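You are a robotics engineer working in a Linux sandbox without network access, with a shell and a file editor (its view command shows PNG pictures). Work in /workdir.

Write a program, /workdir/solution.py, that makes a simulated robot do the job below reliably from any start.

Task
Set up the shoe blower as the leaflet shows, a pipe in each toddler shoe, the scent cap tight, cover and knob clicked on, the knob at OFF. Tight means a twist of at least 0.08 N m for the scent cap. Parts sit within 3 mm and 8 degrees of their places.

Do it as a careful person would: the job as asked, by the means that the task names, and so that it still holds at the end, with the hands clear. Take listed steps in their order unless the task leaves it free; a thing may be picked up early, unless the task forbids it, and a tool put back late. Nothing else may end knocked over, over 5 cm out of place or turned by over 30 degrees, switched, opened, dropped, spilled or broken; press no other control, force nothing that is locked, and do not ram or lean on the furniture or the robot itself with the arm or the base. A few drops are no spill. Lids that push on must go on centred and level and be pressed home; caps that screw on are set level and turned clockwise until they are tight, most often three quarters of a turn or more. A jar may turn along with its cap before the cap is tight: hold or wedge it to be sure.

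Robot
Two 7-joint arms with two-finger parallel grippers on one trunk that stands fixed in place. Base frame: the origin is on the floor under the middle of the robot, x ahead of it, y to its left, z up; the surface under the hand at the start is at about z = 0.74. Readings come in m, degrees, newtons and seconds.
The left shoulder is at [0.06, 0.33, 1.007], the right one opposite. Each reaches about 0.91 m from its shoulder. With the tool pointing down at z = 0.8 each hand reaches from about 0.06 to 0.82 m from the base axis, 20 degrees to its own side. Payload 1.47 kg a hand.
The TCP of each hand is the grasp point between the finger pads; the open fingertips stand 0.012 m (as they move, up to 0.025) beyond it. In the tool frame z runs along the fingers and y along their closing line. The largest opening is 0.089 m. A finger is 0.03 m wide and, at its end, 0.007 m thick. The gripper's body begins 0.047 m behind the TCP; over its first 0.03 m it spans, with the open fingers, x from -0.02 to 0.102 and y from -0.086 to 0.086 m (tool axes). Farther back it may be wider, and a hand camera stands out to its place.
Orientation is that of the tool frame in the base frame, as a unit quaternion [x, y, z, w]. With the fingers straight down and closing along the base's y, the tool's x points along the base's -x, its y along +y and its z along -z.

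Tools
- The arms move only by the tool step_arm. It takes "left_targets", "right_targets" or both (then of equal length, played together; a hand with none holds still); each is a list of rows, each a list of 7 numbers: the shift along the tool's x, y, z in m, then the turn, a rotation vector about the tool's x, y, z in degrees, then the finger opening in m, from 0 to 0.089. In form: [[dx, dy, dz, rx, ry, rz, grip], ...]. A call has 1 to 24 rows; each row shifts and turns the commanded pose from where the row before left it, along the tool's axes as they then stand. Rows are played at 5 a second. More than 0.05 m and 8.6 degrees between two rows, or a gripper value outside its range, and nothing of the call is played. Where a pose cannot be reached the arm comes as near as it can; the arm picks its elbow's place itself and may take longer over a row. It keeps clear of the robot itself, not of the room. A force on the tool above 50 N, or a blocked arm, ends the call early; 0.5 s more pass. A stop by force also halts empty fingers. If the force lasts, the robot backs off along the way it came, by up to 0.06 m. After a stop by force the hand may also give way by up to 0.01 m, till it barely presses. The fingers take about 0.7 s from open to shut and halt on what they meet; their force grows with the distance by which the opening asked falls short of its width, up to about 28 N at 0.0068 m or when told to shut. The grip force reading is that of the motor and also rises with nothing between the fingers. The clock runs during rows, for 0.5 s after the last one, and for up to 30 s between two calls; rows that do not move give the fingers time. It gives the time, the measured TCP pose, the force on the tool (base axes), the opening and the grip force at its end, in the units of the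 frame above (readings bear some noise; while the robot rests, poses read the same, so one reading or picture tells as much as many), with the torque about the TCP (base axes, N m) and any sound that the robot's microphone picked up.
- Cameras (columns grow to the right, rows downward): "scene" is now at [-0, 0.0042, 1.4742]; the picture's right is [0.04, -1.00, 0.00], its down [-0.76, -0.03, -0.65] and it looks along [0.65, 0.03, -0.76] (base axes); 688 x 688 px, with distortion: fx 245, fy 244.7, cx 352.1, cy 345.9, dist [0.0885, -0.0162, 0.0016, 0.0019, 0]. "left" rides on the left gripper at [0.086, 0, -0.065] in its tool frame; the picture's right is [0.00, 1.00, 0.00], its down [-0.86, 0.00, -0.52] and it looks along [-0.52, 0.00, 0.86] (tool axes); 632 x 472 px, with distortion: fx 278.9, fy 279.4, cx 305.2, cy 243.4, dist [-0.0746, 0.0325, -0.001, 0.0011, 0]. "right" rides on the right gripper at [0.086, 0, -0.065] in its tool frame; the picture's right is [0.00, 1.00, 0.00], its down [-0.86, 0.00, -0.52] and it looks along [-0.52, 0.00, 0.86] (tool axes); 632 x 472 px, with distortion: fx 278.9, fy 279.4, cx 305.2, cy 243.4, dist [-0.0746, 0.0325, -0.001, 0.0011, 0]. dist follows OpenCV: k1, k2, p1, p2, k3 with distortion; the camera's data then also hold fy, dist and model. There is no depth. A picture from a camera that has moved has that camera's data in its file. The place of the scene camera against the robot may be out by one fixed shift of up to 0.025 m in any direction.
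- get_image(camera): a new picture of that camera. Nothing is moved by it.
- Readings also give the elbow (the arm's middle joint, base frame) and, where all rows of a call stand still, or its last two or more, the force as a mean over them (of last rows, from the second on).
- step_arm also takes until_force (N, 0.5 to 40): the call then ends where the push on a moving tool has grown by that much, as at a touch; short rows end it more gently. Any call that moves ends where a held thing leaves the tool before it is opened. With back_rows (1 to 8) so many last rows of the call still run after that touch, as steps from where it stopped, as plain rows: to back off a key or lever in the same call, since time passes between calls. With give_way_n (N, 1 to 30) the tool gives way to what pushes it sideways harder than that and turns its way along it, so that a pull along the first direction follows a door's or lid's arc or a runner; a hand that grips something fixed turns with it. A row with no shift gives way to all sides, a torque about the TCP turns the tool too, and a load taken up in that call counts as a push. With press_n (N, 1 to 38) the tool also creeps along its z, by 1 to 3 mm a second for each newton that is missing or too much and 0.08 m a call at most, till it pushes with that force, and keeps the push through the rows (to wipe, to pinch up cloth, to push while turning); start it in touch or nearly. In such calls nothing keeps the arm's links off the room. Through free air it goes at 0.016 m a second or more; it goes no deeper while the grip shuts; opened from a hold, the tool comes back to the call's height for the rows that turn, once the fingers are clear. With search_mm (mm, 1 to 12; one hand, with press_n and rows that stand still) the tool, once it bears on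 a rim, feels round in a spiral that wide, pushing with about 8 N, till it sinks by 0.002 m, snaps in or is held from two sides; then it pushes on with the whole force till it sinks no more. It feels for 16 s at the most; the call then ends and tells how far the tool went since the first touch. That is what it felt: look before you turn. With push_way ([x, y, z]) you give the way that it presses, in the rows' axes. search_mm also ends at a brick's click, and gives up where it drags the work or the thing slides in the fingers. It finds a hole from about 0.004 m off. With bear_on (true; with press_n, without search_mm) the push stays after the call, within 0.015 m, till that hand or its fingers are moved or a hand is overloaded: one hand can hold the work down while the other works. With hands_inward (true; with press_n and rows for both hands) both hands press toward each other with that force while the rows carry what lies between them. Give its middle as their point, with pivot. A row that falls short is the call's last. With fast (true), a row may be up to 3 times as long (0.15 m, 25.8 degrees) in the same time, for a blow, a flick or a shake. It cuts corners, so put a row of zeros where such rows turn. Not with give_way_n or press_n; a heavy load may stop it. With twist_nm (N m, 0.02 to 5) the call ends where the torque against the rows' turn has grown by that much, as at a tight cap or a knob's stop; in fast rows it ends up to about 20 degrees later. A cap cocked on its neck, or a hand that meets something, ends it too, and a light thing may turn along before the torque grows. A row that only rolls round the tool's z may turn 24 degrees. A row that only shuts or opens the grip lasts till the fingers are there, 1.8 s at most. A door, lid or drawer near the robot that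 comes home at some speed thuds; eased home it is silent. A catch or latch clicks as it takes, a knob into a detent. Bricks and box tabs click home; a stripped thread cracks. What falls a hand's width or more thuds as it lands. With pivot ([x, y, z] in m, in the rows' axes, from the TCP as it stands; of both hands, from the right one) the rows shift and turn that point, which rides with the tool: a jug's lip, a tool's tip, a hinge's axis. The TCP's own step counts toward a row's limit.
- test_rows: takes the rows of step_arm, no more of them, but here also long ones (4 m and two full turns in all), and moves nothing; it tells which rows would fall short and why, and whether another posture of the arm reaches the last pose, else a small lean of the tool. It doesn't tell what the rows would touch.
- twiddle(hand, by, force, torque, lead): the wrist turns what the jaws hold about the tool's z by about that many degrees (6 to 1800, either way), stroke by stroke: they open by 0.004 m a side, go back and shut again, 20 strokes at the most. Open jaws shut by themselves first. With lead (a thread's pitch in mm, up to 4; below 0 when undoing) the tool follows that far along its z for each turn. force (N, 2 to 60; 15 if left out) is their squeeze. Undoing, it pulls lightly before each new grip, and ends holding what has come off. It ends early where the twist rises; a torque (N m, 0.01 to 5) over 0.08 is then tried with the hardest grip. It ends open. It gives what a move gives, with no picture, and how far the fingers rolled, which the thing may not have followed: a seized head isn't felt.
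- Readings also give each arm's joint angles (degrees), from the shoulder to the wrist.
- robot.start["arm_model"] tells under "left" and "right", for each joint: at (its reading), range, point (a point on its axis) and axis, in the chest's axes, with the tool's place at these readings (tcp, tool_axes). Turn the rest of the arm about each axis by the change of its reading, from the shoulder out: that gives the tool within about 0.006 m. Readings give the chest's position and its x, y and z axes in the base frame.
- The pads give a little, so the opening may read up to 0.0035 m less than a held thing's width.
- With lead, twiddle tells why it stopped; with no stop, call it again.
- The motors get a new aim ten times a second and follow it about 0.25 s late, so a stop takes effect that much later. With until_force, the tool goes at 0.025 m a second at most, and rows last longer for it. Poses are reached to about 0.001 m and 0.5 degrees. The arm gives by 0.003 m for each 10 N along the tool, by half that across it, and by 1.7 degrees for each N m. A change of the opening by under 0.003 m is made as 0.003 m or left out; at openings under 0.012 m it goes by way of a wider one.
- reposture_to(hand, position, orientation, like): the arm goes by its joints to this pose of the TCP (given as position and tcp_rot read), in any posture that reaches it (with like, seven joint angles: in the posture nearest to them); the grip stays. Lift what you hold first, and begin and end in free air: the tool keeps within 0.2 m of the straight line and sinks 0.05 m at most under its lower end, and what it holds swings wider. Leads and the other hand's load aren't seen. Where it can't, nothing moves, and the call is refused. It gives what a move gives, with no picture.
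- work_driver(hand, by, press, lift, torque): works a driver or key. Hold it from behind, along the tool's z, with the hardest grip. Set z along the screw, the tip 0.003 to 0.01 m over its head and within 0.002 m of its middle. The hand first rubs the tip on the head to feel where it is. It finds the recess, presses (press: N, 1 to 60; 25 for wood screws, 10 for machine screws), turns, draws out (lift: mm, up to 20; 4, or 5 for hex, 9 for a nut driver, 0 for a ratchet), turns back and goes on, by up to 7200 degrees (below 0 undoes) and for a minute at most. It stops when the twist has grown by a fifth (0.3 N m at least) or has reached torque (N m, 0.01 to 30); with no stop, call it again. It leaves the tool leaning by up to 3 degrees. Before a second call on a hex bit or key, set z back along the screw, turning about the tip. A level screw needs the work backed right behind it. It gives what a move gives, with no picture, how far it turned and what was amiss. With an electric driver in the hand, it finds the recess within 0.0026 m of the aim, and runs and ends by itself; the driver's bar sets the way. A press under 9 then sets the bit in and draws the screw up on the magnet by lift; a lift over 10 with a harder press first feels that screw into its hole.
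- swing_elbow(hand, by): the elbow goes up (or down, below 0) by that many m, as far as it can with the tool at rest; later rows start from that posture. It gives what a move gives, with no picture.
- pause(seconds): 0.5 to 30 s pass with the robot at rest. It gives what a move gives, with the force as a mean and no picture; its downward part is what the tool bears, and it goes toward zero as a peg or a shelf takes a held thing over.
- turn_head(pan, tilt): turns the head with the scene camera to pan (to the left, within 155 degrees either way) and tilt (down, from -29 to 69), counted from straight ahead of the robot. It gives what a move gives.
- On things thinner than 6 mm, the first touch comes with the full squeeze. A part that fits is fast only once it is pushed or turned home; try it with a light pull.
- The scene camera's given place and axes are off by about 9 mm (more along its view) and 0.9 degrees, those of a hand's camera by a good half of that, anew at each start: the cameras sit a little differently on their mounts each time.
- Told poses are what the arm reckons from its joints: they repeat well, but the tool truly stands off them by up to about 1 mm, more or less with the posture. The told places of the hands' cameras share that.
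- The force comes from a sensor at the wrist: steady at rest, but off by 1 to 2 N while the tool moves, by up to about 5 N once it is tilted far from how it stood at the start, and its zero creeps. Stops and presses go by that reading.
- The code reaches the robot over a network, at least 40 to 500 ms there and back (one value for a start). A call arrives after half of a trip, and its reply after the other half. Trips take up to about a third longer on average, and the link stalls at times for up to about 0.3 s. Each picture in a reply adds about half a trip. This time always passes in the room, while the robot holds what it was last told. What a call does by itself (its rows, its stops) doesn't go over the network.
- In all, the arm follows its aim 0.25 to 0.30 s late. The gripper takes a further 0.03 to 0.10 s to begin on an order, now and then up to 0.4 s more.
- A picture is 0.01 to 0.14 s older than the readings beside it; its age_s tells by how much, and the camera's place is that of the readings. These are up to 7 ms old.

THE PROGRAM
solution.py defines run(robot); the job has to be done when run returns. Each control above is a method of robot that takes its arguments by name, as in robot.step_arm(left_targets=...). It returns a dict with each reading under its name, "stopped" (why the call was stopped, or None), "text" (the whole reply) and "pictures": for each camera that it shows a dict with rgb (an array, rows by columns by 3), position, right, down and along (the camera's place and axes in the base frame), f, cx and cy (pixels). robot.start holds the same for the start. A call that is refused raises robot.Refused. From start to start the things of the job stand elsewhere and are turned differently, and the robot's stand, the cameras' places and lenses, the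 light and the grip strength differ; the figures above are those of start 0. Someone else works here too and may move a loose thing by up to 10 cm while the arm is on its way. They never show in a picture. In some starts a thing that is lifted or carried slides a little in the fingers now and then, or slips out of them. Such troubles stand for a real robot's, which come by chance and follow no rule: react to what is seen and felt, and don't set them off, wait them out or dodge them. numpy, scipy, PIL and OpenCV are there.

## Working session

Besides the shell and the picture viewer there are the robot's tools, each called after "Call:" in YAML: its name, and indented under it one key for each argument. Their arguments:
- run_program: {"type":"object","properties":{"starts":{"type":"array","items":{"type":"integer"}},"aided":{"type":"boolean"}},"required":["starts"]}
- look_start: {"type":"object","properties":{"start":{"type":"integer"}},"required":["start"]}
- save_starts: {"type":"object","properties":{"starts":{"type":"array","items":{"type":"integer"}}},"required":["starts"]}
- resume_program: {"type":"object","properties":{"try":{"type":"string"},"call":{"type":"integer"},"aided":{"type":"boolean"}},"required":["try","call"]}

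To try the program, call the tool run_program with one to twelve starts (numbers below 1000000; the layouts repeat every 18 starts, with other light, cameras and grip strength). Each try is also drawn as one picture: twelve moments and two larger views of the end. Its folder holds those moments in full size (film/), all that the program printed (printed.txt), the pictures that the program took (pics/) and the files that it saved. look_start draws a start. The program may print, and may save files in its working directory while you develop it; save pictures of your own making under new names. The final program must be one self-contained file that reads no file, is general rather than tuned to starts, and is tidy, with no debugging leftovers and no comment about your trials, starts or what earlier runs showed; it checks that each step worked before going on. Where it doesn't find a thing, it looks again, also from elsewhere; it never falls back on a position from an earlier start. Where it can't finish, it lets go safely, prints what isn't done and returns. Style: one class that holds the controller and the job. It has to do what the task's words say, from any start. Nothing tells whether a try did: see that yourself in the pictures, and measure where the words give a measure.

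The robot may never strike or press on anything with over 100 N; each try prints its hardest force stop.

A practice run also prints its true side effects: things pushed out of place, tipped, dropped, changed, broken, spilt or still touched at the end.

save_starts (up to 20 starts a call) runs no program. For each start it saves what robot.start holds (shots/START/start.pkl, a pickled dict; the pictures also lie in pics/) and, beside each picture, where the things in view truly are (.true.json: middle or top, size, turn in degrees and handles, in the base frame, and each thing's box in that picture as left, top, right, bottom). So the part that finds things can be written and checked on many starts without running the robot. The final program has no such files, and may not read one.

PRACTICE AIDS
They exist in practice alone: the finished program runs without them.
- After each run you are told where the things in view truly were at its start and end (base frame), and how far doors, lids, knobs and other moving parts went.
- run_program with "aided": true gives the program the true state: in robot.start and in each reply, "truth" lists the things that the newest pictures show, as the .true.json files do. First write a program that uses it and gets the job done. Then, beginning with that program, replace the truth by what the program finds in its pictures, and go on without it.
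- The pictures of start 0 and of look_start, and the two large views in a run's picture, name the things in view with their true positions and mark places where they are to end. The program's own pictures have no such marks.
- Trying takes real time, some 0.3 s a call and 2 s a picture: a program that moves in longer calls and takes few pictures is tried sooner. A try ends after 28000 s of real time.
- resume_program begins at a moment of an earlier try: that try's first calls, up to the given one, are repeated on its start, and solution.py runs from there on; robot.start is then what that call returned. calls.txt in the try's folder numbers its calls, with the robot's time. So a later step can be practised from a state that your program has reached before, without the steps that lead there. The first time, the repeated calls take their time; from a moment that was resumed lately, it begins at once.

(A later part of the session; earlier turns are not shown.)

Call:
run_program:
  starts: [91,92,93,97,99,104]
  aided: true

```text
start 91: the program ran to its end; ended at 5828 s after 3499 calls; force stops 0; side effects: none; picture: runs/022_start91/film.png
truly, at the start (base frame, m): riser tube middle [0.603, -0.205, 0.773], turned -90.0 degrees; air pipe middle [0.709, -0.205, 0.789], turned -90.0 degrees; riser tube middle [0.603, -0.263, 0.773], turned -90.0 degrees; air pipe middle [0.709, -0.263, 0.789], turned -90.0 degrees; riser tube middle [0.598, -0.334, 0.773], turned -160.0 degrees; air pipe middle [0.709, -0.321, 0.789], turned -90.0 degrees; riser tube middle [0.582, -0.383, 0.773], turned 172.0 degrees; air pipe middle [0.709, -0.379, 0.789], turned -90.0 degrees; air filter middle [0.543, -0.342, 0.77], turned -90.0 degrees; scent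 cartridge middle [0.507, -0.325, 0.769], turned -98.0 degrees; red toddler shoe middle [0.463, 0.403, 0.778], turned 27.0 degrees; red toddler shoe middle [0.697, 0.47, 0.778], turned 89.0 degrees; blue toddler shoe middle [0.594, 0.412, 0.778], turned -94.0 degrees; blue toddler shoe middle [0.816, 0.466, 0.778], turned 59.0 degrees; filter cover middle [0.436, -0.341, 0.76], turned 58.0 degrees; scent cap middle [0.444, -0.231, 0.762], turned -153.0 degrees
truly, at the end (base frame, m): riser tube middle [0.603, -0.205, 0.773], turned -90.0 degrees; air pipe middle [0.709, -0.205, 0.789], turned -90.0 degrees; riser tube middle [0.603, -0.263, 0.773], turned -90.0 degrees; air pipe middle [0.709, -0.263, 0.789], turned -90.0 degrees; riser tube middle [0.598, -0.334, 0.773], turned -160.0 degrees; air pipe middle [0.709, -0.321, 0.789], turned -90.0 degrees; riser tube middle [0.582, -0.383, 0.773], turned 172.0 degrees; air pipe middle [0.709, -0.379, 0.789], turned -90.0 degrees; air filter middle [0.724, 0.193, 0.808], turned 90.0 degrees; scent cartridge middle [0.724, 0.048, 0.806], turned -6.0 degrees; red toddler shoe middle [0.463, 0.403, 0.778], turned 27.0 degrees; red toddler shoe middle [0.697, 0.47, 0.778], turned 89.0 degrees; blue toddler shoe middle [0.594, 0.412, 0.778], turned -94.0 degrees; blue toddler shoe middle [0.816, 0.466, 0.778], turned 59.0 degrees; filter cover middle [0.436, -0.341, 0.76], turned 58.0 degrees; timer knob middle [0.724, -0.072, 0.796], turned -92.0 degrees

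start 92: the program ran to its end; ended at 6877 s after 3263 calls; force stops 0; side effects: blower scent on the floor; picture: runs/022_start92/film.png
truly, at the start (base frame, m): riser tube middle [0.581, -0.184, 0.773], turned -171.0 degrees; air pipe middle [0.709, -0.205, 0.789], turned -90.0 degrees; riser tube middle [0.603, -0.263, 0.773], turned -90.0 degrees; air pipe middle [0.709, -0.263, 0.789], turned -90.0 degrees; riser tube middle [0.603, -0.321, 0.773], turned -90.0 degrees; air pipe middle [0.709, -0.321, 0.789], turned -90.0 degrees; riser tube middle [0.603, -0.379, 0.773], turned -90.0 degrees; air pipe middle [0.666, -0.464, 0.753], turned -85.0 degrees; air filter middle [0.543, -0.342, 0.77], turned -90.0 degrees; scent cartridge middle [0.522, -0.176, 0.769], turned -122.0 degrees; red toddler shoe middle [0.445, 0.408, 0.778], turned 2.0 degrees; red toddler shoe middle [0.664, 0.418, 0.778], turned 89.0 degrees; blue toddler shoe middle [0.585, 0.41, 0.778], turned -93.0 degrees; blue toddler shoe middle [0.796, 0.415, 0.778], turned 88.0 degrees; filter cover middle [0.318, -0.359, 0.754], turned 34.0 degrees; scent cap middle [0.46, -0.27, 0.763], turned 180.0 degrees
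truly, at the end (base frame, m): riser tube middle [0.581, -0.184, 0.773], turned -171.0 degrees; air pipe middle [0.709, -0.205, 0.789], turned -90.0 degrees; riser tube middle [0.603, -0.263, 0.773], turned -90.0 degrees; air pipe middle [0.709, -0.263, 0.789], turned -90.0 degrees; riser tube middle [0.603, -0.321, 0.773], turned -90.0 degrees; air pipe middle [0.709, -0.321, 0.789], turned -90.0 degrees; riser tube middle [0.603, -0.379, 0.773], turned -90.0 degrees; air pipe middle [0.666, -0.464, 0.753], turned -85.0 degrees; air filter middle [0.543, -0.342, 0.77], turned -90.0 degrees; red toddler shoe middle [0.445, 0.408, 0.778], turned 2.0 degrees; red toddler shoe middle [0.664, 0.418, 0.778], turned 89.0 degrees; blue toddler shoe middle [0.585, 0.41, 0.778], turned -93.0 degrees; blue toddler shoe middle [0.796, 0.415, 0.778], turned 88.0 degrees; filter cover middle [0.318, -0.359, 0.754], turned 34.0 degrees; scent cap middle [0.46, -0.27, 0.763], turned 180.0 degrees; timer knob middle [0.543, -0.262, 0.758], turned -65.0 degrees

start 93: the program ran to its end; ended at 1934 s after 1316 calls; force stops 0; side effects: none; picture: runs/022_start93/film.png
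truly, at the start (base frame, m): riser tube middle [0.603, -0.105, 0.773], turned -90.0 degrees; air pipe middle [0.709, -0.105, 0.789], turned -90.0 degrees; riser tube middle [0.603, -0.163, 0.773], turned -90.0 degrees; air pipe middle [0.709, -0.163, 0.789], turned -90.0 degrees; riser tube middle [0.603, -0.221, 0.773], turned -90.0 degrees; air pipe middle [0.709, -0.221, 0.789], turned -90.0 degrees; riser tube middle [0.603, -0.279, 0.773], turned -90.0 degrees; air pipe middle [0.709, -0.279, 0.789], turned -90.0 degrees; air filter middle [0.543, -0.242, 0.77], turned -90.0 degrees; scent cartridge middle [0.521, -0.055, 0.756], turned 5.0 degrees; red toddler shoe middle [0.457, 0.513, 0.778], turned -36.0 degrees; red toddler shoe middle [0.686, 0.527, 0.778], turned -86.0 degrees; blue toddler shoe middle [0.595, 0.525, 0.778], turned -87.0 degrees; blue toddler shoe middle [0.823, 0.587, 0.777], turned -55.0 degrees; filter cover middle [0.423, -0.232, 0.754], turned 92.0 degrees; scent cap middle [0.438, -0.141, 0.76], turned 125.0 degrees
truly, at the end (base frame, m): riser tube middle [0.661, 0.318, 0.811], turned 26.0 degrees; air pipe middle [0.619, 0.32, 0.824], turned -92.0 degrees; riser tube middle [0.604, -0.163, 0.773], turned -90.0 degrees; air pipe middle [0.709, -0.163, 0.789], turned -90.0 degrees; riser tube middle [0.604, -0.22, 0.773], turned -91.0 degrees; air pipe middle [0.709, -0.221, 0.789], turned -90.0 degrees; riser tube middle [0.603, -0.279, 0.773], turned -90.0 degrees; air pipe middle [0.709, -0.279, 0.789], turned -90.0 degrees; red toddler shoe middle [0.457, 0.513, 0.778], turned -36.0 degrees; red toddler shoe middle [0.539, 0.318, 0.776], turned -180.0 degrees; blue toddler shoe middle [0.539, 0.018, 0.776], turned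 179.0 degrees; blue toddler shoe middle [0.823, 0.587, 0.777], turned -55.0 degrees; filter cover middle [0.724, 0.293, 0.819], turned 90.0 degrees; scent cap middle [0.724, 0.148, 0.816], turned -80.0 degrees; timer knob middle [0.724, 0.028, 0.796], turned -92.0 degrees; folded grey shorts middle [0.374, -0.628, 0.764], turned -89.0 degrees

start 97: the program ran to its end; ended at 6896 s after 3132 calls; force stops 0; side effects: none; picture: runs/022_start97/film.png
truly, at the start (base frame, m): riser tube middle [0.593, -0.155, 0.773], turned 127.0 degrees; air pipe middle [0.769, -0.134, 0.771], turned 94.0 degrees; riser tube middle [0.603, -0.213, 0.773], turned -90.0 degrees; air pipe middle [0.709, -0.213, 0.789], turned -90.0 degrees; riser tube middle [0.603, -0.271, 0.773], turned -90.0 degrees; air pipe middle [0.709, -0.271, 0.789], turned -90.0 degrees; riser tube middle [0.584, -0.318, 0.773], turned -166.0 degrees; air pipe middle [0.762, -0.327, 0.771], turned 107.0 degrees; air filter middle [0.543, -0.292, 0.77], turned -90.0 degrees; scent cartridge middle [0.51, -0.105, 0.755], turned -128.0 degrees; red toddler shoe middle [0.464, 0.428, 0.778], turned -85.0 degrees; red toddler shoe middle [0.672, 0.495, 0.778], turned -93.0 degrees; blue toddler shoe middle [0.585, 0.46, 0.778], turned -93.0 degrees; blue toddler shoe middle [0.79, 0.422, 0.778], turned -129.0 degrees; filter cover middle [0.48, -0.292, 0.762], turned -90.0 degrees; scent cap middle [0.441, -0.196, 0.761], turned -58.0 degrees
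truly, at the end (base frame, m): riser tube middle [0.593, -0.155, 0.773], turned 127.0 degrees; air pipe middle [0.769, -0.134, 0.771], turned 94.0 degrees; riser tube middle [0.603, -0.213, 0.773], turned -90.0 degrees; air pipe middle [0.709, -0.213, 0.789], turned -90.0 degrees; riser tube middle [0.603, -0.271, 0.773], turned -90.0 degrees; air pipe middle [0.709, -0.271, 0.789], turned -90.0 degrees; riser tube middle [0.584, -0.318, 0.773], turned -166.0 degrees; air pipe middle [0.762, -0.327, 0.771], turned 107.0 degrees; air filter middle [0.788, 0.244, 0.747], turned 89.0 degrees; scent cartridge middle [0.725, 0.098, 0.806], turned 158.0 degrees; red toddler shoe middle [0.464, 0.428, 0.778], turned -85.0 degrees; red toddler shoe middle [0.672, 0.495, 0.778], turned -93.0 degrees; blue toddler shoe middle [0.585, 0.46, 0.778], turned -93.0 degrees; blue toddler shoe middle [0.79, 0.422, 0.778], turned -129.0 degrees; filter cover middle [0.48, -0.292, 0.762], turned -90.0 degrees; scent cap middle [0.441, -0.196, 0.761], turned -58.0 degrees

start 99: the program ran to its end; ended at 1242 s after 504 calls; force stops 0; side effects: none; picture: runs/022_start99/film.png
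truly, at the start (base frame, m): riser tube middle [0.603, -0.205, 0.773], turned -90.0 degrees; air pipe middle [0.709, -0.205, 0.789], turned -90.0 degrees; riser tube middle [0.603, -0.263, 0.773], turned -90.0 degrees; air pipe middle [0.709, -0.263, 0.789], turned -90.0 degrees; riser tube middle [0.603, -0.321, 0.773], turned -90.0 degrees; air pipe middle [0.709, -0.321, 0.789], turned -90.0 degrees; riser tube middle [0.603, -0.379, 0.773], turned -90.0 degrees; air pipe middle [0.709, -0.379, 0.789], turned -90.0 degrees; air filter middle [0.543, -0.342, 0.77], turned -90.0 degrees; scent cartridge middle [0.523, -0.153, 0.756], turned 178.0 degrees; red toddler shoe middle [0.495, 0.402, 0.778], turned -86.0 degrees; red toddler shoe middle [0.697, 0.505, 0.778], turned -81.0 degrees; blue toddler shoe middle [0.585, 0.41, 0.778], turned -93.0 degrees; blue toddler shoe middle [0.8, 0.489, 0.778], turned 89.0 degrees; filter cover middle [0.438, -0.361, 0.761], turned -43.0 degrees; scent cap middle [0.44, -0.242, 0.761], turned -89.0 degrees
truly, at the end (base frame, m): riser tube middle [0.602, -0.216, 0.773], turned -96.0 degrees; air pipe middle [0.709, -0.205, 0.789], turned -90.0 degrees; riser tube middle [0.603, -0.263, 0.773], turned -90.0 degrees; air pipe middle [0.709, -0.263, 0.789], turned -90.0 degrees; riser tube middle [0.603, -0.321, 0.773], turned -90.0 degrees; air pipe middle [0.709, -0.321, 0.789], turned -90.0 degrees; riser tube middle [0.603, -0.379, 0.773], turned -90.0 degrees; air pipe middle [0.709, -0.379, 0.789], turned -90.0 degrees; air filter middle [0.724, 0.193, 0.808], turned -90.0 degrees; scent cartridge middle [0.724, 0.048, 0.806], turned -145.0 degrees; red toddler shoe middle [0.495, 0.402, 0.778], turned -86.0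 degrees; red toddler shoe middle [0.697, 0.505, 0.778], turned -81.0 degrees; blue toddler shoe middle [0.585, 0.41, 0.778], turned -93.0 degrees; blue toddler shoe middle [0.8, 0.489, 0.778], turned 89.0 degrees; filter cover middle [0.437, -0.361, 0.761], turned -43.0 degrees; scent cap middle [0.44, -0.242, 0.761], turned -89.0 degrees

start 104: the program ran to its end; ended at 2025 s after 1333 calls; force stops 0; side effects: none; picture: runs/022_start104/film.png
truly, at the start (base frame, m): riser tube middle [0.603, -0.205, 0.773], turned -90.0 degrees; air pipe middle [0.709, -0.205, 0.789], turned -90.0 degrees; riser tube middle [0.603, -0.263, 0.773], turned -90.0 degrees; air pipe middle [0.709, -0.263, 0.789], turned -90.0 degrees; riser tube middle [0.603, -0.321, 0.773], turned -90.0 degrees; air pipe middle [0.709, -0.321, 0.789], turned -90.0 degrees; riser tube middle [0.603, -0.379, 0.773], turned -90.0 degrees; air pipe middle [0.776, -0.405, 0.753], turned 77.0 degrees; air filter middle [0.543, -0.342, 0.77], turned -90.0 degrees; scent cartridge middle [0.514, -0.153, 0.756], turned 128.0 degrees; red toddler shoe middle [0.458, 0.414, 0.778], turned 10.0 degrees; red toddler shoe middle [0.675, 0.402, 0.778], turned -92.0 degrees; blue toddler shoe middle [0.585, 0.41, 0.778], turned -93.0 degrees; blue toddler shoe middle [0.798, 0.422, 0.778], turned -3.0 degrees; filter cover middle [0.352, -0.35, 0.754], turned -140.0 degrees; scent cap middle [0.455, -0.204, 0.763], turned 82.0 degrees
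truly, at the end (base frame, m): riser tube middle [0.661, 0.219, 0.811], turned 4.0 degrees; air pipe middle [0.71, -0.208, 0.789], turned -85.0 degrees; riser tube middle [0.603, -0.263, 0.773], turned -90.0 degrees; air pipe middle [0.709, -0.263, 0.789], turned -90.0 degrees; riser tube middle [0.603, -0.321, 0.773], turned -90.0 degrees; air pipe middle [0.619, 0.219, 0.824], turned -90.0 degrees; riser tube middle [0.603, -0.379, 0.773], turned -90.0 degrees; air pipe middle [0.776, -0.405, 0.753], turned 77.0 degrees; red toddler shoe middle [0.539, 0.218, 0.776], turned 180.0 degrees; red toddler shoe middle [0.321, -0.001, 0.77], turned 91.0 degrees; blue toddler shoe middle [0.539, -0.081, 0.776], turned -179.0 degrees; blue toddler shoe middle [0.798, 0.422, 0.778], turned -3.0 degrees; filter cover middle [0.724, 0.193, 0.819], turned -90.0 degrees; scent cap middle [0.724, 0.048, 0.816], turned 4.0 degrees; timer knob middle [0.724, -0.072, 0.796], turned -90.0 degrees; draining board middle [0.63, 0.406, 0.744], turned -90.0 degrees
```

```bash
cd /workdir; cat dev/sm.sh; for s in 91 92 97 99; do echo "=== $s"; grep -v "fit held\|fit pick\|  put\|twist" runs/022_start$s/log.txt | cut -c1-150 | awk '{k=$3" "$4; c[k]++; if (c[k]<7) print}' | head -60; done
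```

```text
#!/bin/bash
# sm.sh RUNPREFIX : only the remarkable lines of each log
for d in /workdir/runs/$1*; do echo "== $(basename $d)"; grep -E "NOTHOME|SEARCH|FOUND|^[A-Za-z]|BLOWER|PUSH|SPIRAL|REFUSED|END|thud|crack|limit|station|Error|File" $d/log.txt | sed 's/  */ /g; s/^ //' | cut -c1-${2:-125}; done
=== 91
/workdir/runs/022_start91
  46  26 SURVEY [ 661.9   68.2  740. ] 0.02 cpu29 red48 red45 blu41 blu37 ris67 ris64 ris63 ris58 fil35 cap59 car64 kno47 pip59 pip55 pip52 pip49 cov6
  46  26 PLAN cartridge R 4.6 w23 (-155.3 -393.5 29.0) l19>-179 h-179 -> seat (62.0 -20.0 66.3) l20>15 h15 cpu0
 101  51 DROP cartridge (-144.7 -178.2 162.5) t0
 101  52     ! step {}  thud
cartridge: it slipped out of the fingers
 106  54   SEARCH cartridge (-145.5 -178.0 162.6)
 120  63   FOUND (-155.8 -227.0 19.4) t90 0.65 T(-0.8 0.2 0.4) t90/87 p14
 120  63   NOTHOME cartridge 300.4 -46.9 90.2
 120  63 PLAN cartridge L 10.0 w23 (-155.8 -227.0 19.4) l29>-98 h-98 -> station (-300.0 -68.2 21.0) l59>-165 h14 cpu1
 151  88     REFUSED reposture_to it found no way there; nothing moved
 168 103     ! step {'until_force': 2.5} the force on the tool changed by as much as w 
 178 112     fit exam p21 0.60 g0 (1.8 0.2 -2.5) 1.1 T(0.7 -0.0 -0.1) t0/180
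 178 112   NOTHOME cartridge 362.5 -45.3 0.0
 178 112   NOTHOME cartridge 362.5 -45.3 0.0
 178 112 PLAN cartridge L 4.5 w23 (-297.3 -68.2 21.0) l19>165 h-14 -> seat (62.0 -20.0 66.3) l19>-44 h135 cpu0
 215 149     ! step {'until_force': 2.5} the force on the tool changed by as much as w 
 245 167     fit exam p28 0.58 g0 (0.4 -0.9 0.3) 135.4 T(0.1 0.1 -0.5) t0/180
 245 167   HOME cartridge 0.2 -0.8 0.0
 245 167 PLAN filter R 7.0 w13 (-120.0 -410.3 30.4) l0>87 h90 -> station (-300.0 -68.2 22.4) l0>-60 h-60 cpu0
 283 196 DROP filter (-95.6 -211.7 179.2) t64
 283 197     ! step {}  thud
filter: it slipped out of the fingers
 287 199   SEARCH filter (-95.6 -211.7 179.2)
 301 208   FOUND (-60.1 -214.5 14.5) t90 0.39 T(-0.1 -0.3 0.5) t90/90 p34
 301 208   NOTHOME filter 360.8 -52.9 90.4
 301 208 PLAN filter R 18.5 w44 (-60.1 -214.5 14.5) l0>-100 h-100 -> station (-300.0 -68.2 6.8) l0>78 h90 cpu0
 338 240     ! step {'until_force': 2.5} the force on the tool changed by as much as w 
 350 249     fit exam p41 0.42 g0 (-0.5 -0.7 -0.6) 0.4 T(-0.8 0.1 -0.1) t90/90
 350 249   NOTHOME filter 410.5 -60.6 90.0
 350 249   NOTHOME filter 410.5 -60.6 90.0
 350 249 PLAN filter L 10.4 w79 (-299.8 -69.0 6.8) l32>-179 h-179 -> station (-300.0 -68.2 22.4) l58>-150 h30 cpu0
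 392 287     ! step {'until_force': 2.5} the force on the tool changed by as much as w 
 403 296     fit exam p48 0.36 g0 (0.9 0.4 1.7) 0.2 T(0.5 0.9 0.2) t0/180
 403 296   NOTHOME filter 409.0 -45.0 29.9
 403 296   NOTHOME filter 409.0 -45.0 29.9
 403 296 PLAN filter L 3.9 w79 (-298.4 -68.3 22.4) l9>-150 h-150 -> seat (62.0 125.0 67.4) l10>0 h0 cpu0
 458 334     SPIRAL [[0.0003, 0.0009, -0.0069]]
 485 351     fit exam p55 0.37 g4 (0.1 0.2 0.8) 1.7 T(0.4 -0.3 -0.6) t4/177
 485 351   NOTHOME filter 0.7 2.0 3.9
 485 351 PUSH filter
 531 378     fit exam p57 0.42 g0 (-1.4 0.6 -2.5) 3.9 T(-1.0 0.3 -1.1) t0/179
 531 378   HOME filter 0.9 -0.5 0.2
 531 378 PLAN knob R 5.2 w31 (-119.2 -330.3 17.7) l10>39 h39 -> seat (62.0 -140.0 55.4) l10>15 h15 cpu1
 563 402 DROP knob (-135.6 -229.6 156.4) t64
knob: it slipped out of the fingers
 567 405   SEARCH knob (-135.1 -229.5 155.8)
 581 415   FOUND (-187.2 -123.5 15.7) t0 0.42 T? p63
 581 415   NOTHOME knob 249.7 -39.7 41.9
 581 415 PLAN knob R 5.1 w31 (-187.2 -123.5 15.7) l10>-41 h-41 -> seat (62.0 -140.0 55.4) l10>0 h0 cpu0
 645 466   NOTHOME knob 0.5 1.4 1.5
 645 466 PUSH knob
 688 492   HOME knob 0.3 0.5 1.5
 688 492 PLAN cap L 3.3 w40 (-218.4 -299.1 21.2) l12>-60 h31 -> seat (62.0 -20.0 82.0) l19>-44 h135 cpu0
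cap: it isn't where it was
 701 501   SEARCH cap (-202.7 -295.7 21.2)
 721 513   FOUND (-260.2 -258.1 15.0) t0 0.67 T(-0.2 0.1 0.0) t0/0 p76
 721 513   NOTHOME cap 400.7 -61.0 0.0
 721 513 PLAN cap L 3.2 w40 (-260.2 -258.1 15.0) l10>-126 h-126 -> seat (62.0 -20.0 82.0) l10>0 h0 cpu0
 760 540 DROP cap (-197.0 -193.6 160.8) t64
=== 92
/workdir/runs/022_start92
  52  26 SURVEY [ 662.6   68.5  740. ] 0.04 cpu29 red49 red45 blu45 blu42 ris71 ris69 ris68 ris67 fil41 cap63 car60 kno50 pip61 pip60 pip58 pip55 cov6
  52  26 PLAN cartridge L 4.5 w23 (-139.9 -243.7 29.0) l20>-107 h72 -> seat (62.0 -20.0 66.3) l19>-44 h135 cpu1
 119  54 DROP cartridge (-173.7 -181.1 161.6) t0
 119  55     ! step {}  thud
 122  57     ! step {}  thud, thud
cartridge: it slipped out of the fingers
 124  57   SEARCH cartridge (-173.4 -181.2 161.3)
cartridge: a cartridge wasn't found
 477 230   SEARCH cartridge (-173.4 -181.2 161.3)
cartridge: a cartridge wasn't found
 839 398   SEARCH cartridge (-173.4 -181.2 161.3)
cartridge: a cartridge wasn't found
1202 566   SEARCH cartridge (-173.4 -181.2 161.3)
cartridge: a cartridge wasn't found
1558 734   SEARCH cartridge (-173.4 -181.2 161.3)
cartridge: a cartridge wasn't found
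1919 902   SEARCH cartridge (-173.4 -181.2 161.3)
cartridge: a cartridge wasn't found
Stopped: the cartridge didn't get to its place
Not done: cartridge, filter, knob, cap, cover, riser, red shoe, blue shoe, pipe
6877 3263 END cpu 463 mem 314
=== 97
/workdir/runs/022_start97
  45  26 SURVEY [ 662.8  119.3  740. ] 0.13 cpu27 red46 red46 blu42 blu40 ris71 ris70 ris68 ris59 fil39 cap69 car62 kno54 pip60 pip59 pip55 pip54 cov5
  45  26 PLAN cartridge L 9.9 w23 (-152.1 -223.8 15.2) l27>-90 h-89 -> station (-300.0 -119.3 21.0) l50>180 h0 cpu1
  98  48 DROP cartridge (-155.1 -134.5 141.4) t77
  98  49     ! step {}  thud
cartridge: it slipped out of the fingers
 102  51   SEARCH cartridge (-154.1 -134.1 141.7)
 114  60   FOUND (-156.5 -142.1 17.9) t90 0.66 T(0.2 1.2 -0.1) t90/90 p14
 114  60   NOTHOME cartridge 250.4 -48.4 90.0
 114  60 PLAN cartridge L 10.1 w23 (-156.5 -142.1 17.9) l30>-92 h-92 -> station (-300.0 -119.3 21.0) l59>-165 h14 cpu1
 134  77     REFUSED reposture_to it found no way there; nothing moved
 148  90     ! step {'until_force': 2.5} the force on the tool changed by as much as w 
 158  99     fit exam p21 0.64 g0 (0.1 -0.2 -0.4) 1.1 T(1.9 1.3 -0.0) t0/0
 158  99   NOTHOME cartridge 375.3 -45.3 0.0
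 158  99   NOTHOME cartridge 375.3 -45.3 0.0
 158  99 PLAN cartridge L 4.5 w23 (-299.9 -119.0 21.0) l20>163 h-16 -> seat (62.0 -19.9 66.3) l19>-44 h135 cpu0
 193 135     ! step {'until_force': 2.5} the force on the tool changed by as much as w 
 213 137     SPIRAL [[0.0003, 0.0005, -0.0077]]
 240 155     fit exam p28 0.58 g0 (0.3 -0.8 0.8) 135.1 T(0.1 1.3 0.1) t0/0
 240 155   HOME cartridge 0.3 -0.2 0.0
 240 155 PLAN filter L 6.9 w13 (-120.8 -410.7 30.4) l30>-90 h-90 -> seat (61.7 125.1 67.4) l30>-89 h-89 cpu0
 264 175 DROP filter (-114.5 -167.9 182.6) t64
filter: it slipped out of the fingers
 268 178   SEARCH filter (-114.6 -167.9 182.6)
 287 189   FOUND (-55.1 -151.9 12.8) t90 0.45 T(0.7 0.4 -0.2) t90/90 p34
 287 189   NOTHOME filter 300.7 -54.6 90.0
 287 189 PLAN filter L 10.5 w79 (-55.1 -151.9 12.8) l32>3 h3 -> station (-300.0 -119.3 22.4) l58>-150 h30 cpu0
 318 212     SLIP held p38 (0.0 -0.6 7.7) (-0.3 14.1 -0.8) T(-4.8 -2.1 -1.8) t14/179
 330 226     ! step {'until_force': 2.5} the force on the tool changed by as much as w 
 340 235     fit exam p42 0.27 g2 (6.9 4.1 1.6) 9.0 
 340 235   NOTHOME filter 428.4 -44.0 30.4
 340 235   NOTHOME filter 428.4 -44.0 30.4
 340 235 PLAN filter L 4.0 w79 (-292.7 -115.5 23.4) l19>-149 h-150 -> seat (61.7 125.1 67.4) l10>0 h0 cpu0
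 368 258     SLIP held p46 (1.4 -0.4 4.4) (0.0 -1.6 -0.2) T(-0.4 0.3 -4.0) t2/171
 379 273     ! step {'until_force': 2.5} the force on the tool changed by as much as w 
 399 285     ! step {}  thud
 408 292     fit exam p50 0.05 g5 (2.9 -8.1 1.4) 23.3 T(-43.5 -8.1 57.3) t20/90
filter: it isn't where it was
 408 292   SEARCH filter (81.7 116.6 64.3)
filter: a filter wasn't found
 790 458   SEARCH filter (81.7 116.6 64.3)
filter: a filter wasn't found
1170 625   SEARCH filter (81.7 116.6 64.3)
filter: a filter wasn't found
1547 792   SEARCH filter (81.7 116.6 64.3)
filter: a filter wasn't found
1915 959   SEARCH filter (81.7 116.6 64.3)
filter: a filter wasn't found
filter: a filter wasn't found
Stopped: the filter didn't get to its place
Not done: filter, knob, cap, cover, riser, red shoe, blue shoe, pipe
6895 3131 END cpu 1965 mem 324
=== 99
/workdir/runs/022_start99
  46  26 SURVEY [ 660.6   68.4  740. ] 0.13 cpu27 red51 red46 blu47 blu42 ris66 ris66 ris66 ris65 fil37 cap63 car64 kno49 pip61 pip57 pip56 pip51 cov6
  46  26 PLAN cartridge R 8.9 w23 (-138.9 -221.3 16.7) l36>-91 h-87 -> seat (62.0 -19.9 66.3) l40>-14 h165 cpu1
  97  49 DROP cartridge (-151.0 -118.5 136.3) t76
  97  50     ! step {}  thud
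cartridge: it slipped out of the fingers
 101  52   SEARCH cartridge (-151.1 -118.5 136.4)
 114  61   FOUND (-151.6 -157.8 27.0) t0 0.62 T(-1.1 -0.4 0.0) t0/0 p14
 114  61   NOTHOME cartridge 254.3 -39.3 0.0
 114  61 PLAN cartridge L 4.5 w23 (-151.6 -157.8 27.0) l19>-87 h92 -> seat (62.0 -19.9 66.3) l19>-44 h135 cpu1
 153  97     ! step {'until_force': 2.5} the force on the tool changed by as much as w 
 181 115     fit exam p21 0.58 g0 (-0.8 0.2 0.6) 135.2 T(-1.3 -0.1 -0.0) t0/0
 181 115   HOME cartridge 0.6 -0.3 0.1
 181 115 PLAN filter R 7.0 w13 (-119.4 -409.7 30.4) l0>91 h90 -> station (-300.0 -68.4 22.4) l0>-60 h-60 cpu0
 208 135     REFUSED reposture_to it found no way there; nothing moved
 210 136     REFUSED reposture_to it found no way there; nothing moved
 215 140 DROP filter (-104.5 -228.7 180.2) t64
filter: it slipped out of the fingers
 219 143   SEARCH filter (-104.5 -228.7 180.3)
 232 153   FOUND (-123.3 -213.1 15.3) t90 0.53 T(-1.8 0.3 1.3) t90/89 p27
 232 153   NOTHOME filter 385.5 -52.1 98.0
 232 153 PLAN filter R 18.3 w44 (-123.3 -213.1 15.3) l0>-46 h-46 -> station (-300.0 -68.4 6.8) l0>78 h90 cpu0
 273 190     ! step {'until_force': 2.5} the force on the tool changed by as much as w 
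 285 199     fit exam p34 0.50 g1 (-0.6 0.2 -1.9) 0.7 T(-0.4 -0.1 0.9) t89/90
 285 199   NOTHOME filter 411.2 -60.6 90.0
 285 199   NOTHOME filter 411.2 -60.6 90.0
 285 199 PLAN filter L 10.4 w79 (-301.0 -68.5 6.8) l32>179 h179 -> station (-300.0 -68.4 22.4) l58>-150 h30 cpu0
 329 240     ! step {'until_force': 2.5} the force on the tool changed by as much as w 
 340 249     fit exam p41 0.53 g0 (1.0 0.4 1.9) 0.3 T(-0.3 -0.0 -0.7) t0/0
 340 249   NOTHOME filter 408.8 -45.0 29.6
 340 249   NOTHOME filter 408.8 -45.0 29.6
 340 249 PLAN filter L 3.9 w79 (-298.8 -67.4 22.4) l10>-150 h-150 -> seat (61.7 125.1 67.4) l10>0 h0 cpu0
 381 287     ! step {'until_force': 2.5} the force on the tool changed by as much as w 
 407 303     fit exam p48 0.50 g0 (-2.4 0.2 0.3) 1.5 T(-1.5 -0.1 -0.4) t0/1
 407 303   HOME filter 0.7 0.2 0.5
 407 303 PLAN knob R 5.2 w31 (-118.6 -330.0 17.7) l10>-6 h-6 -> seat (62.3 -139.9 55.4) l10>-29 h-29 cpu0
 438 327 DROP knob (-118.8 -241.9 155.0) t65
 438 328     ! step {}  thud
knob: it slipped out of the fingers
 442 330   SEARCH knob (-118.8 -242.3 154.9)
 455 339   FOUND (-127.6 -197.7 23.0) t104 0.53 T? p54
 455 339   NOTHOME knob 198.5 -32.4 109.5
knob: no grasp brings it to its place
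 455 339   SEARCH knob (-127.6 -197.7 23.0)
 498 348   FOUND (-127.8 -197.3 22.7) t101 0.62 T? p57
 498 348   NOTHOME knob 198.6 -32.7 106.0
knob: no grasp brings it to its place
 498 348   SEARCH knob (-127.8 -197.3 22.7)
 540 357   FOUND (-127.4 -197.3 22.9) t100 0.55 T? p60
 540 357   NOTHOME knob 198.2 -32.5 106.3
knob: no grasp brings it to its place
 540 357   SEARCH knob (-127.4 -197.3 22.9)
 583 366   FOUND (-127.7 -197.2 22.7) t100 0.54 T? p63
 583 366   NOTHOME knob 198.5 -32.7 106.5
knob: no grasp brings it to its place
 583 366   SEARCH knob (-127.7 -197.2 22.7)
 624 375   FOUND (-127.6 -197.3 22.4) t100 0.51 T? p66
 624 375   NOTHOME knob 198.4 -33.0 106.2
knob: no grasp brings it to its place
 624 375   SEARCH knob (-127.6 -197.3 22.4)
```

```bash
cd /workdir; grep -A14 "DROP cap" runs/022_start91/log.txt | cut -c1-150; echo; for s in 93 104; do echo "=== $s"; grep -E "DROP|FOUND|^[A-Za-z]|station|PUSH" runs/022_start$s/log.txt | cut -c1-140; done; cat dev/o.py; sed -n '/^ 340 235 PLAN/,/^ 408 292   SEARCH/p' runs/022_start97/log.txt; awk '$1>=250 && $1<=292' runs/022_start97/moves.txt | cut -c1-170
```

```text
 760 540 DROP cap (-197.0 -193.6 160.8) t64
 760 541     ! step {}  thud
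cap: it slipped out of the fingers
 764 543   SEARCH cap (-196.9 -193.5 160.7)
cap: a cap wasn't found
1037 709   SEARCH cap (-196.9 -193.5 160.7)
cap: a cap wasn't found
1322 873   SEARCH cap (-196.9 -193.5 160.7)
cap: a cap wasn't found
1603 1037   SEARCH cap (-196.9 -193.5 160.7)
cap: a cap wasn't found
1881 1201   SEARCH cap (-196.9 -193.5 160.7)
cap: a cap wasn't found
2158 1365   SEARCH cap (-196.9 -193.5 160.7)
cap: a cap wasn't found

=== 93
  51  26 PLAN cartridge L 9.9 w23 (-140.8 -223.3 15.6) l29>-90 h-89 -> station (-300.0 -169.1 21.0) l50>180 h0 cpu1
 110  49 DROP cartridge (-107.5 -127.1 140.3) t79
cartridge: it slipped out of the fingers
 129  61   FOUND (-107.9 -134.2 17.9) t90 0.67 T(0.4 0.9 -0.1) t90/90 p14
 129  61 PLAN cartridge L 10.1 w23 (-107.9 -134.2 17.9) l30>-88 h-88 -> station (-300.0 -169.1 21.0) l59>-165 h14 cpu1
 324 190 DROP filter (-106.8 -167.7 175.1) t64
filter: it slipped out of the fingers
 346 203   FOUND (-117.1 -168.1 12.8) t90 0.45 T(0.2 1.0 -0.2) t90/90 p34
 346 203 PLAN filter L 10.8 w79 (-117.1 -168.1 12.8) l32>5 h5 -> station (-300.0 -169.1 22.4) l58>-150 h30 cpu0
 512 326 DROP knob (-88.9 -291.1 155.8) t65
knob: it slipped out of the fingers
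 537 339   FOUND (-84.7 -381.3 24.6) t104 0.43 T? p54
 537 339 PLAN knob R 18.4 w31 (-84.7 -381.3 24.6) l16>25 h172 -> station (-300.0 -169.1 15.8) l30>149 h60 cpu3
knob: it isn't where it was
 629 401   FOUND (-306.2 -168.8 15.5) t83 0.53 T? p65
 709 458 PUSH knob
 795 513 DROP cap (-204.7 -240.8 162.9) t76
cap: it slipped out of the fingers
 821 528   FOUND (-370.2 -316.7 20.4) t88 0.49 T(1.1 1.4 0.4) t88/90 p80
cap: no free way was found
cap: no free way was found
cap: no free way was found
1110 705 PLAN cover R 10.7 w29 (-238.2 -400.1 13.9) l44>92 h-87 -> station (-300.0 -169.1 46.9) l45>119 h120 cpu0
1144 729 DROP cover (-206.1 -272.5 141.0) t90
cover: it slipped out of the fingers
1164 741   FOUND (-202.5 -250.9 21.9) t90 0.55 T(-0.2 0.2 -0.1) t90/90 p98
1164 741 PLAN cover R 9.3 w29 (-202.5 -250.9 21.9) l45>-92 h87 -> station (-300.0 -169.1 46.9) l45>-60 h-60 cpu1
1352 872 DROP riser (-155.1 -143.5 158.0) t0
riser: it slipped out of the fingers
1371 884   FOUND (-154.9 -146.2 31.0) t0 0.43 T(0.4 1.0 0.0) t0/0 p118
1473 954 DROP red shoe (-138.4 282.3 166.0) t64
red shoe: it slipped out of the fingers
1494 967   FOUND (-104.2 266.2 43.2) t79 0.44 T(0.5 0.6 0.8) t79/80 p131
1494 967 PLAN red shoe L 4.3 w54 (-104.2 266.2 43.2) l22>66 h-81 -> station (-340.0 -169.1 18.0) l50>135 h44 cpu2
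red shoe: it isn't where it was
1572 1021   FOUND (-329.9 -180.3 0.0) t0 0.46 T(0.4 -0.2 0.0) t0/0 p141
blue shoe: no free way was found
1799 1185 DROP pipe (-96.6 -97.5 191.5) t0
pipe: it slipped out of the fingers
1835 1207   FOUND (-51.2 -115.5 48.6) t25 0.53 T(0.5 0.9 0.2) t26/26 p171
The shoe blower is set up.
=== 104
 110  51 DROP cartridge (-64.4 -88.3 138.0) t76
cartridge: it slipped out of the fingers
 131  63   FOUND (-61.1 -158.5 17.9) t90 0.68 T(-0.8 -0.1 -0.1) t90/90 p14
 131  63 PLAN cartridge L 12.4 w23 (-61.1 -158.5 17.9) l33>-62 h-95 -> station (-300.0 -68.4 21.0) l59>-165 h14 cpu1
 281 159 PLAN filter R 7.0 w13 (-120.5 -409.8 30.4) l0>94 h90 -> station (-300.0 -68.4 22.4) l0>-60 h-60 cpu0
 318 183 DROP filter (-71.8 -253.0 179.7) t64
filter: it slipped out of the fingers
 337 195   FOUND (-11.5 -258.4 30.4) t0 0.25 T(-1.2 -0.1 0.4) t0/180 p34
 337 195 PLAN filter R 11.4 w79 (-11.5 -258.4 30.4) l10>145 h-34 -> station (-300.0 -68.4 22.4) l10>180 h0 cpu0
 505 311 DROP knob (-135.3 -209.4 157.0) t65
knob: it slipped out of the fingers
 529 323   FOUND (-111.1 -196.9 15.7) t0 0.52 T? p54
 602 374 PUSH knob
 689 425 DROP cap (-157.7 -134.2 159.2) t65
cap: it slipped out of the fingers
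 713 438   FOUND (-84.1 -185.2 21.0) t180 0.45 T(0.2 0.2 0.0) t180/180 p69
 713 438 PLAN cap R 10.1 w40 (-84.1 -185.2 21.0) l51>-75 h104 -> station (-300.0 -68.4 20.0) l37>-120 h-120 cpu1
1004 621 PLAN cover R 7.2 w27 (-310.0 -417.8 14.5) l10>-140 h-140 -> station (-300.0 -68.4 14.5) l10>149 h150 cpu0
1039 648 DROP cover (-270.6 -244.0 142.9) t0
cover: it slipped out of the fingers
1059 660   FOUND (-314.0 -187.6 14.5) t179 0.79 T(-0.7 -0.3 0.5) t180/180 p94
1059 660 PLAN cover L 9.4 w27 (-314.0 -187.6 14.5) l45>-135 h44 -> station (-300.0 -68.4 46.9) l45>29 h29 cpu1
1232 786 DROP riser (-143.0 -135.4 158.0) t0
riser: it slipped out of the fingers
1256 799   FOUND (-141.6 -141.7 31.0) t0 0.47 T(-0.3 -0.3 0.0) t0/0 p114
1353 869 DROP red shoe (-206.9 236.9 164.5) t64
red shoe: it slipped out of the fingers
1373 881   FOUND (-236.7 401.2 36.2) t103 0.39 T(-0.2 -0.9 0.3) t103/105 p127
1373 881 PLAN red shoe L 4.4 w54 (-236.7 401.2 36.2) l14>51 h159 -> station (-340.0 -68.4 18.0) l50>134 h44 cpu3
red shoe: it isn't where it was
1450 939   FOUND (-328.9 -78.7 0.0) t0 0.45 T(0.3 0.6 0.0) t0/0 p137
red shoe: it slipped out of the fingers
1499 973   FOUND (-148.8 102.7 6.0) t0 0.47 T(0.5 0.1 0.0) t0/0 p143
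1583 1035 DROP blue shoe (-106.6 258.3 166.9) t64
blue shoe: it slipped out of the fingers
1603 1047   FOUND (-66.5 259.5 34.6) t101 0.28 T(4.2 3.9 -3.3) t101/100 p156
1603 1047 PLAN blue shoe L 4.7 w54 (-66.5 259.5 34.6) l13>-149 h91 -> station (-340.0 -68.4 18.0) l50>135 h-135 cpu2
blue shoe: it has moved
1631 1063   FOUND (-70.6 255.5 38.6) t100 0.41 T(0.2 0.8 1.2) t100/100 p160
1631 1063 PLAN blue shoe L 4.4 w44 (12.9 334.1 8.0) l14>-2 h87 -> station (-340.0 -68.4 0.0) l14>-180 h-90 cpu6
1702 1108 PLAN blue shoe L 4.3 w54 (-70.6 255.5 38.6) l10>-179 h-88 -> station (-340.0 -268.4 18.0) l50>-135 h135 cpu2
blue shoe: it isn't where it was
1779 1166   FOUND (-334.1 -263.5 0.0) t0 0.43 T(-0.9 -0.1 0.0) t0/0 p177
1873 1236 DROP pipe (-85.5 -196.8 191.4) t0
pipe: it slipped out of the fingers
1919 1260   FOUND (-49.6 -182.0 37.6) t55 0.61 T(-0.6 -0.3 -0.4) t56/56 p193
The shoe blower is set up.
import pickle, glob, os, time, sys
exec(''.join(open('/workdir/dev/'+f).read() for f in ['p0_head.py','p1_kin.py','p2_mesh.py','p3_vision.py','p4_things.py','p5_plan.py','p6_job.py','dbg.py']))
from PIL import Image, ImageDraw
_s=open('/workdir/dev/dv.py').read(); exec(_s[_s.index('def overlay'):_s.index('def shapefit')])
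def rundir(r): return sorted(glob.glob('/workdir/runs/%s'%(r if '_' in str(r) else '*_start%s'%r)))[-1]
def pic(r,n):
    p=pickle.load(open(rundir(r)+'/p%03d.pkl'%n,'rb')); p['rgb']=cv2.imdecode(p['rgb'],1); S=p['snap']; h=p['camera']; st=S['state']
    v=make_view(p); v.tool=pose_of(st[h+'_position'],Rotation.from_quat(st[h+'_tcp_rot']).as_matrix()); v.opening=st[h+'_gripper_width']; v.side=h
    settle_view(v,S['errors'][h],S['white'][h]); v.name='%s p%d'%(r,n); v.truth=p['truth']; v.state=st
    v.things=[Record(kind=KIND[k],pose=T) for k,T in S['things']]; v.held=None
    if S['load']: v.held=v.things[S['load']['index']]; v.hold=S['load']['hold']; v.held.pose=v.tool@v.hold
    return v
def others(v,t): return screens_of([k for k in v.things if k is not t])
def nearest(v,kind=None):
    c=apply(v.tool,np.array([[0,0,.04]]))[0]; return min([t for t in v.things if t.kind not in (BLOWER,TRAY) and kind in (None,t.kind.name)],key=lambda t:np.linalg.norm(t.pose[:3,3]-c))
def show(items,size=330,cols=4,gain=1.3):
    ims=[]
    for r,n,*k in items:
        v=pic(r,n); t=v.held or nearest(v,*k); ims.append(overlay(v,[(t.kind.mesh,t.pose)],size=size,pad=30,gain=gain,screens=others(v,t)))
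    row(ims,cols=cols)
def full(items,cols=2,marks=True):
    ims=[]
    for r,n in items:
        v=pic(r,n); im=np.clip(v.rgb,0,255).astype(np.uint8).copy()
        for t in v.things*marks:
            for p in outline(v,t.kind.mesh,t.pose,others(v,t)).pixels: cv2.circle(im,(int(p[0]*16),int(p[1]*16)),8,(255,0,255),-1,cv2.LINE_AA,4)
        im=Image.fromarray(im[::-1,::-1]); ImageDraw.Draw(im).text((2,2),v.name,fill=(255,255,0)); ims.append(im)
    row(ims,cols=cols)
if __name__=='__main__' and len(sys.argv)>2 and sys.argv[0].endswith('o.py'):
    (full if sys.argv[1]=='f' else show)([(a.split(':')[0],int(a.split(':')[1]),*a.split(':')[2:]) for a in sys.argv[2:]])
 340 235 PLAN filter L 4.0 w79 (-292.7 -115.5 23.4) l19>-149 h-150 -> seat (61.7 125.1 67.4) l10>0 h0 cpu0
 347 241     fit pick p43 0.25 g0 (1.6 0.9 -0.0) 0.7 
 350 245     fit pick p44 0.24 g0 (0.2 0.1 -0.1) 0.0 
 368 258     SLIP held p46 (1.4 -0.4 4.4) (0.0 -1.6 -0.2) T(-0.4 0.3 -4.0) t2/171
 373 264     fit held p47 (0.2 -0.5 -0.1) (-0.1 -0.3 0.1) T(0.1 0.9 -3.7) t0/169
 377 270     fit held p48 (-0.0 0.3 -0.1) (-0.1 -0.1 -0.1) T(-0.1 0.8 -4.3) t0/169
 379 273     ! step {'until_force': 2.5} the force on the tool changed by as much as w 
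 399 284   put (17.3 0.8 -5.1) 2.3
 399 285     ! step {}  thud
 408 292     fit exam p50 0.05 g5 (2.9 -8.1 1.4) 23.3 T(-43.5 -8.1 57.3) t20/90
filter: it isn't where it was
 408 292   SEARCH filter (81.7 116.6 64.3)
250 357 step l  (-286.2 -111.3 47.6) F (-0.5 0.0 -0.5) M [0.02, -0.05, 0.02] w80.0   
251 358 step l  (-286.2 -111.6 72.4) F (-0.3 -0.3 -0.9) M [0.04, -0.02, 0.0] w80.0   
252 360 step l  (-286.9 -111.5 107.1) F (-0.5 -0.3 -0.7) M [0.04, -0.05, 0.01] w80.0   
253 360 step l  (-286.9 -111.6 151.5) F (-0.1 0.0 -0.9) M [0.01, 0.0, 0.01] w80.0   
254 366 repo l  (60.0 124.8 152.2) F (-0.1 0.3 -0.3) M [-0.04, -0.02, 0.0] w80.0 [-22, 43, 43, 81, -35, 58, -153]  
255 366 step l  (59.8 124.2 132.6) F (0.0 0.3 0.2) M [-0.06, 0.0, 0.0] w80.0   
256 367 step l  (59.6 125.2 132.3) F (-0.1 0.4 -0.3) M [-0.05, -0.02, 0.0] w80.0   
259 370 step l  (59.6 125.3 157.1) F (-0.2 0.3 0.1) M [-0.05, -0.03, 0.0] w80.0   
260 370 repo l  (61.5 125.5 156.8) F (-0.2 0.3 -0.2) M [-0.05, -0.04, 0.0] w80.0 [-21, 45, 43, 77, -34, 62, -155]  
261 371 step l  (61.8 125.0 137.5) F (-0.2 0.3 -0.1) M [-0.05, -0.01, 0.0] w80.0   
262 372 step l  (61.4 125.0 136.8) F (-0.1 0.3 -0.4) M [-0.05, -0.01, 0.0] w80.0   
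265 374 step l  (60.7 126.1 129.1) F (-0.2 0.3 -0.2) M [-0.06, -0.02, 0.01] w80.0   
266 375 step l  (60.8 124.8 128.9) F (-0.1 0.4 -0.2) M [-0.06, -0.01, 0.0] w80.0   
267 376 step l  (61.5 124.9 129.9) F (-0.1 0.4 -0.2) M [-0.06, -0.02, 0.0] w80.0   
268 377 step l  (61.1 126.1 129.4) F (0.2 0.3 0.2) M [-0.04, 0.02, 0.01] w80.0   
271 379 step l  (61.3 125.2 127.7) F (-0.1 0.2 -0.1) M [-0.04, -0.02, 0.0] w80.0   
272 380 step l  (61.1 125.5 127.1) F (-0.2 0.5 -0.2) M [-0.08, -0.03, 0.0] w80.0   
273 381 step l {'until_force': 2.5} (61.3 125.4 119.9) F (0.2 0.3 0.5) M [-0.02, -0.01, 0.0] w80.0  the force on the tool changed by as much as w 
274 383 step l {'press_n': 3} (61.6 125.3 119.8) F (-0.2 0.1 2.8) M [0.07, 0.02, 0.01] w80.0   
275 385 step l {'press_n': 7} (61.8 125.2 119.6) F (0.0 -0.6 6.1) M [0.16, 0.07, 0.01] w80.0   
276 387 step l {'press_n': 12} (62.8 125.1 119.2) F (0.7 -1.4 11.3) M [0.22, 0.08, 0.0] w80.0   
277 389 step l {'press_n': 18} (64.6 125.1 118.2) F (2.0 1.2 16.5) M [-0.07, 0.09, 0.03] w80.0   
278 390 step l {'press_n': 24} (71.1 125.3 112.1) F (6.9 0.9 18.7) M [0.31, 0.03, -0.03] w80.3   
279 392 step l {'press_n': 29} (76.9 125.2 101.6) F (5.3 1.0 22.7) M [0.34, 0.12, -0.07] w80.3   
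280 394 step l {'press_n': 29} (78.8 125.3 90.9) F (0.1 1.5 24.9) M [0.48, 0.29, -0.12] w80.3   
281 396 step l {'press_n': np.float64(8.366666666666665)} (78.9 125.5 91.2) F (-0.4 0.7 9.7) M [0.37, 0.12, -0.03] w80.3   
282 398 step l {'press_n': np.float64(3.2999999999999994)} (78.7 126.1 92.0) F (-0.1 1.8 4.0) M [0.13, 0.06, -0.01] w80.3   
283 398 step l  (78.5 126.2 92.2) F (1.4 0.5 2.4) M [0.05, 0.01, -0.04] w80.3   
284 399 step l  (78.5 126.2 92.2) F (1.9 0.5 2.4) M [0.05, 0.02, -0.06] w80.3   
285 400 step l  (77.6 126.2 89.9) F (-0.1 0.5 -0.3) M [-0.07, -0.02, 0.0] w89.0   thud
286 402 step l  (67.8 129.3 159.2) F (0.1 0.4 -0.4) M [-0.05, 0.01, 0.0] w89.0   
289 405 repo l  (71.7 129.6 210.6) F (0.3 0.4 -0.4) M [-0.06, 0.02, 0.0] w89.0 [-21, 41, 41, 73, -25, 64, -90]  
290 407 repo l  (74.8 128.5 170.5) F (0.2 0.5 -0.6) M [-0.08, 0.01, 0.0] w89.0 [-17, 42, 33, 76, -17, 58, -26]  
```

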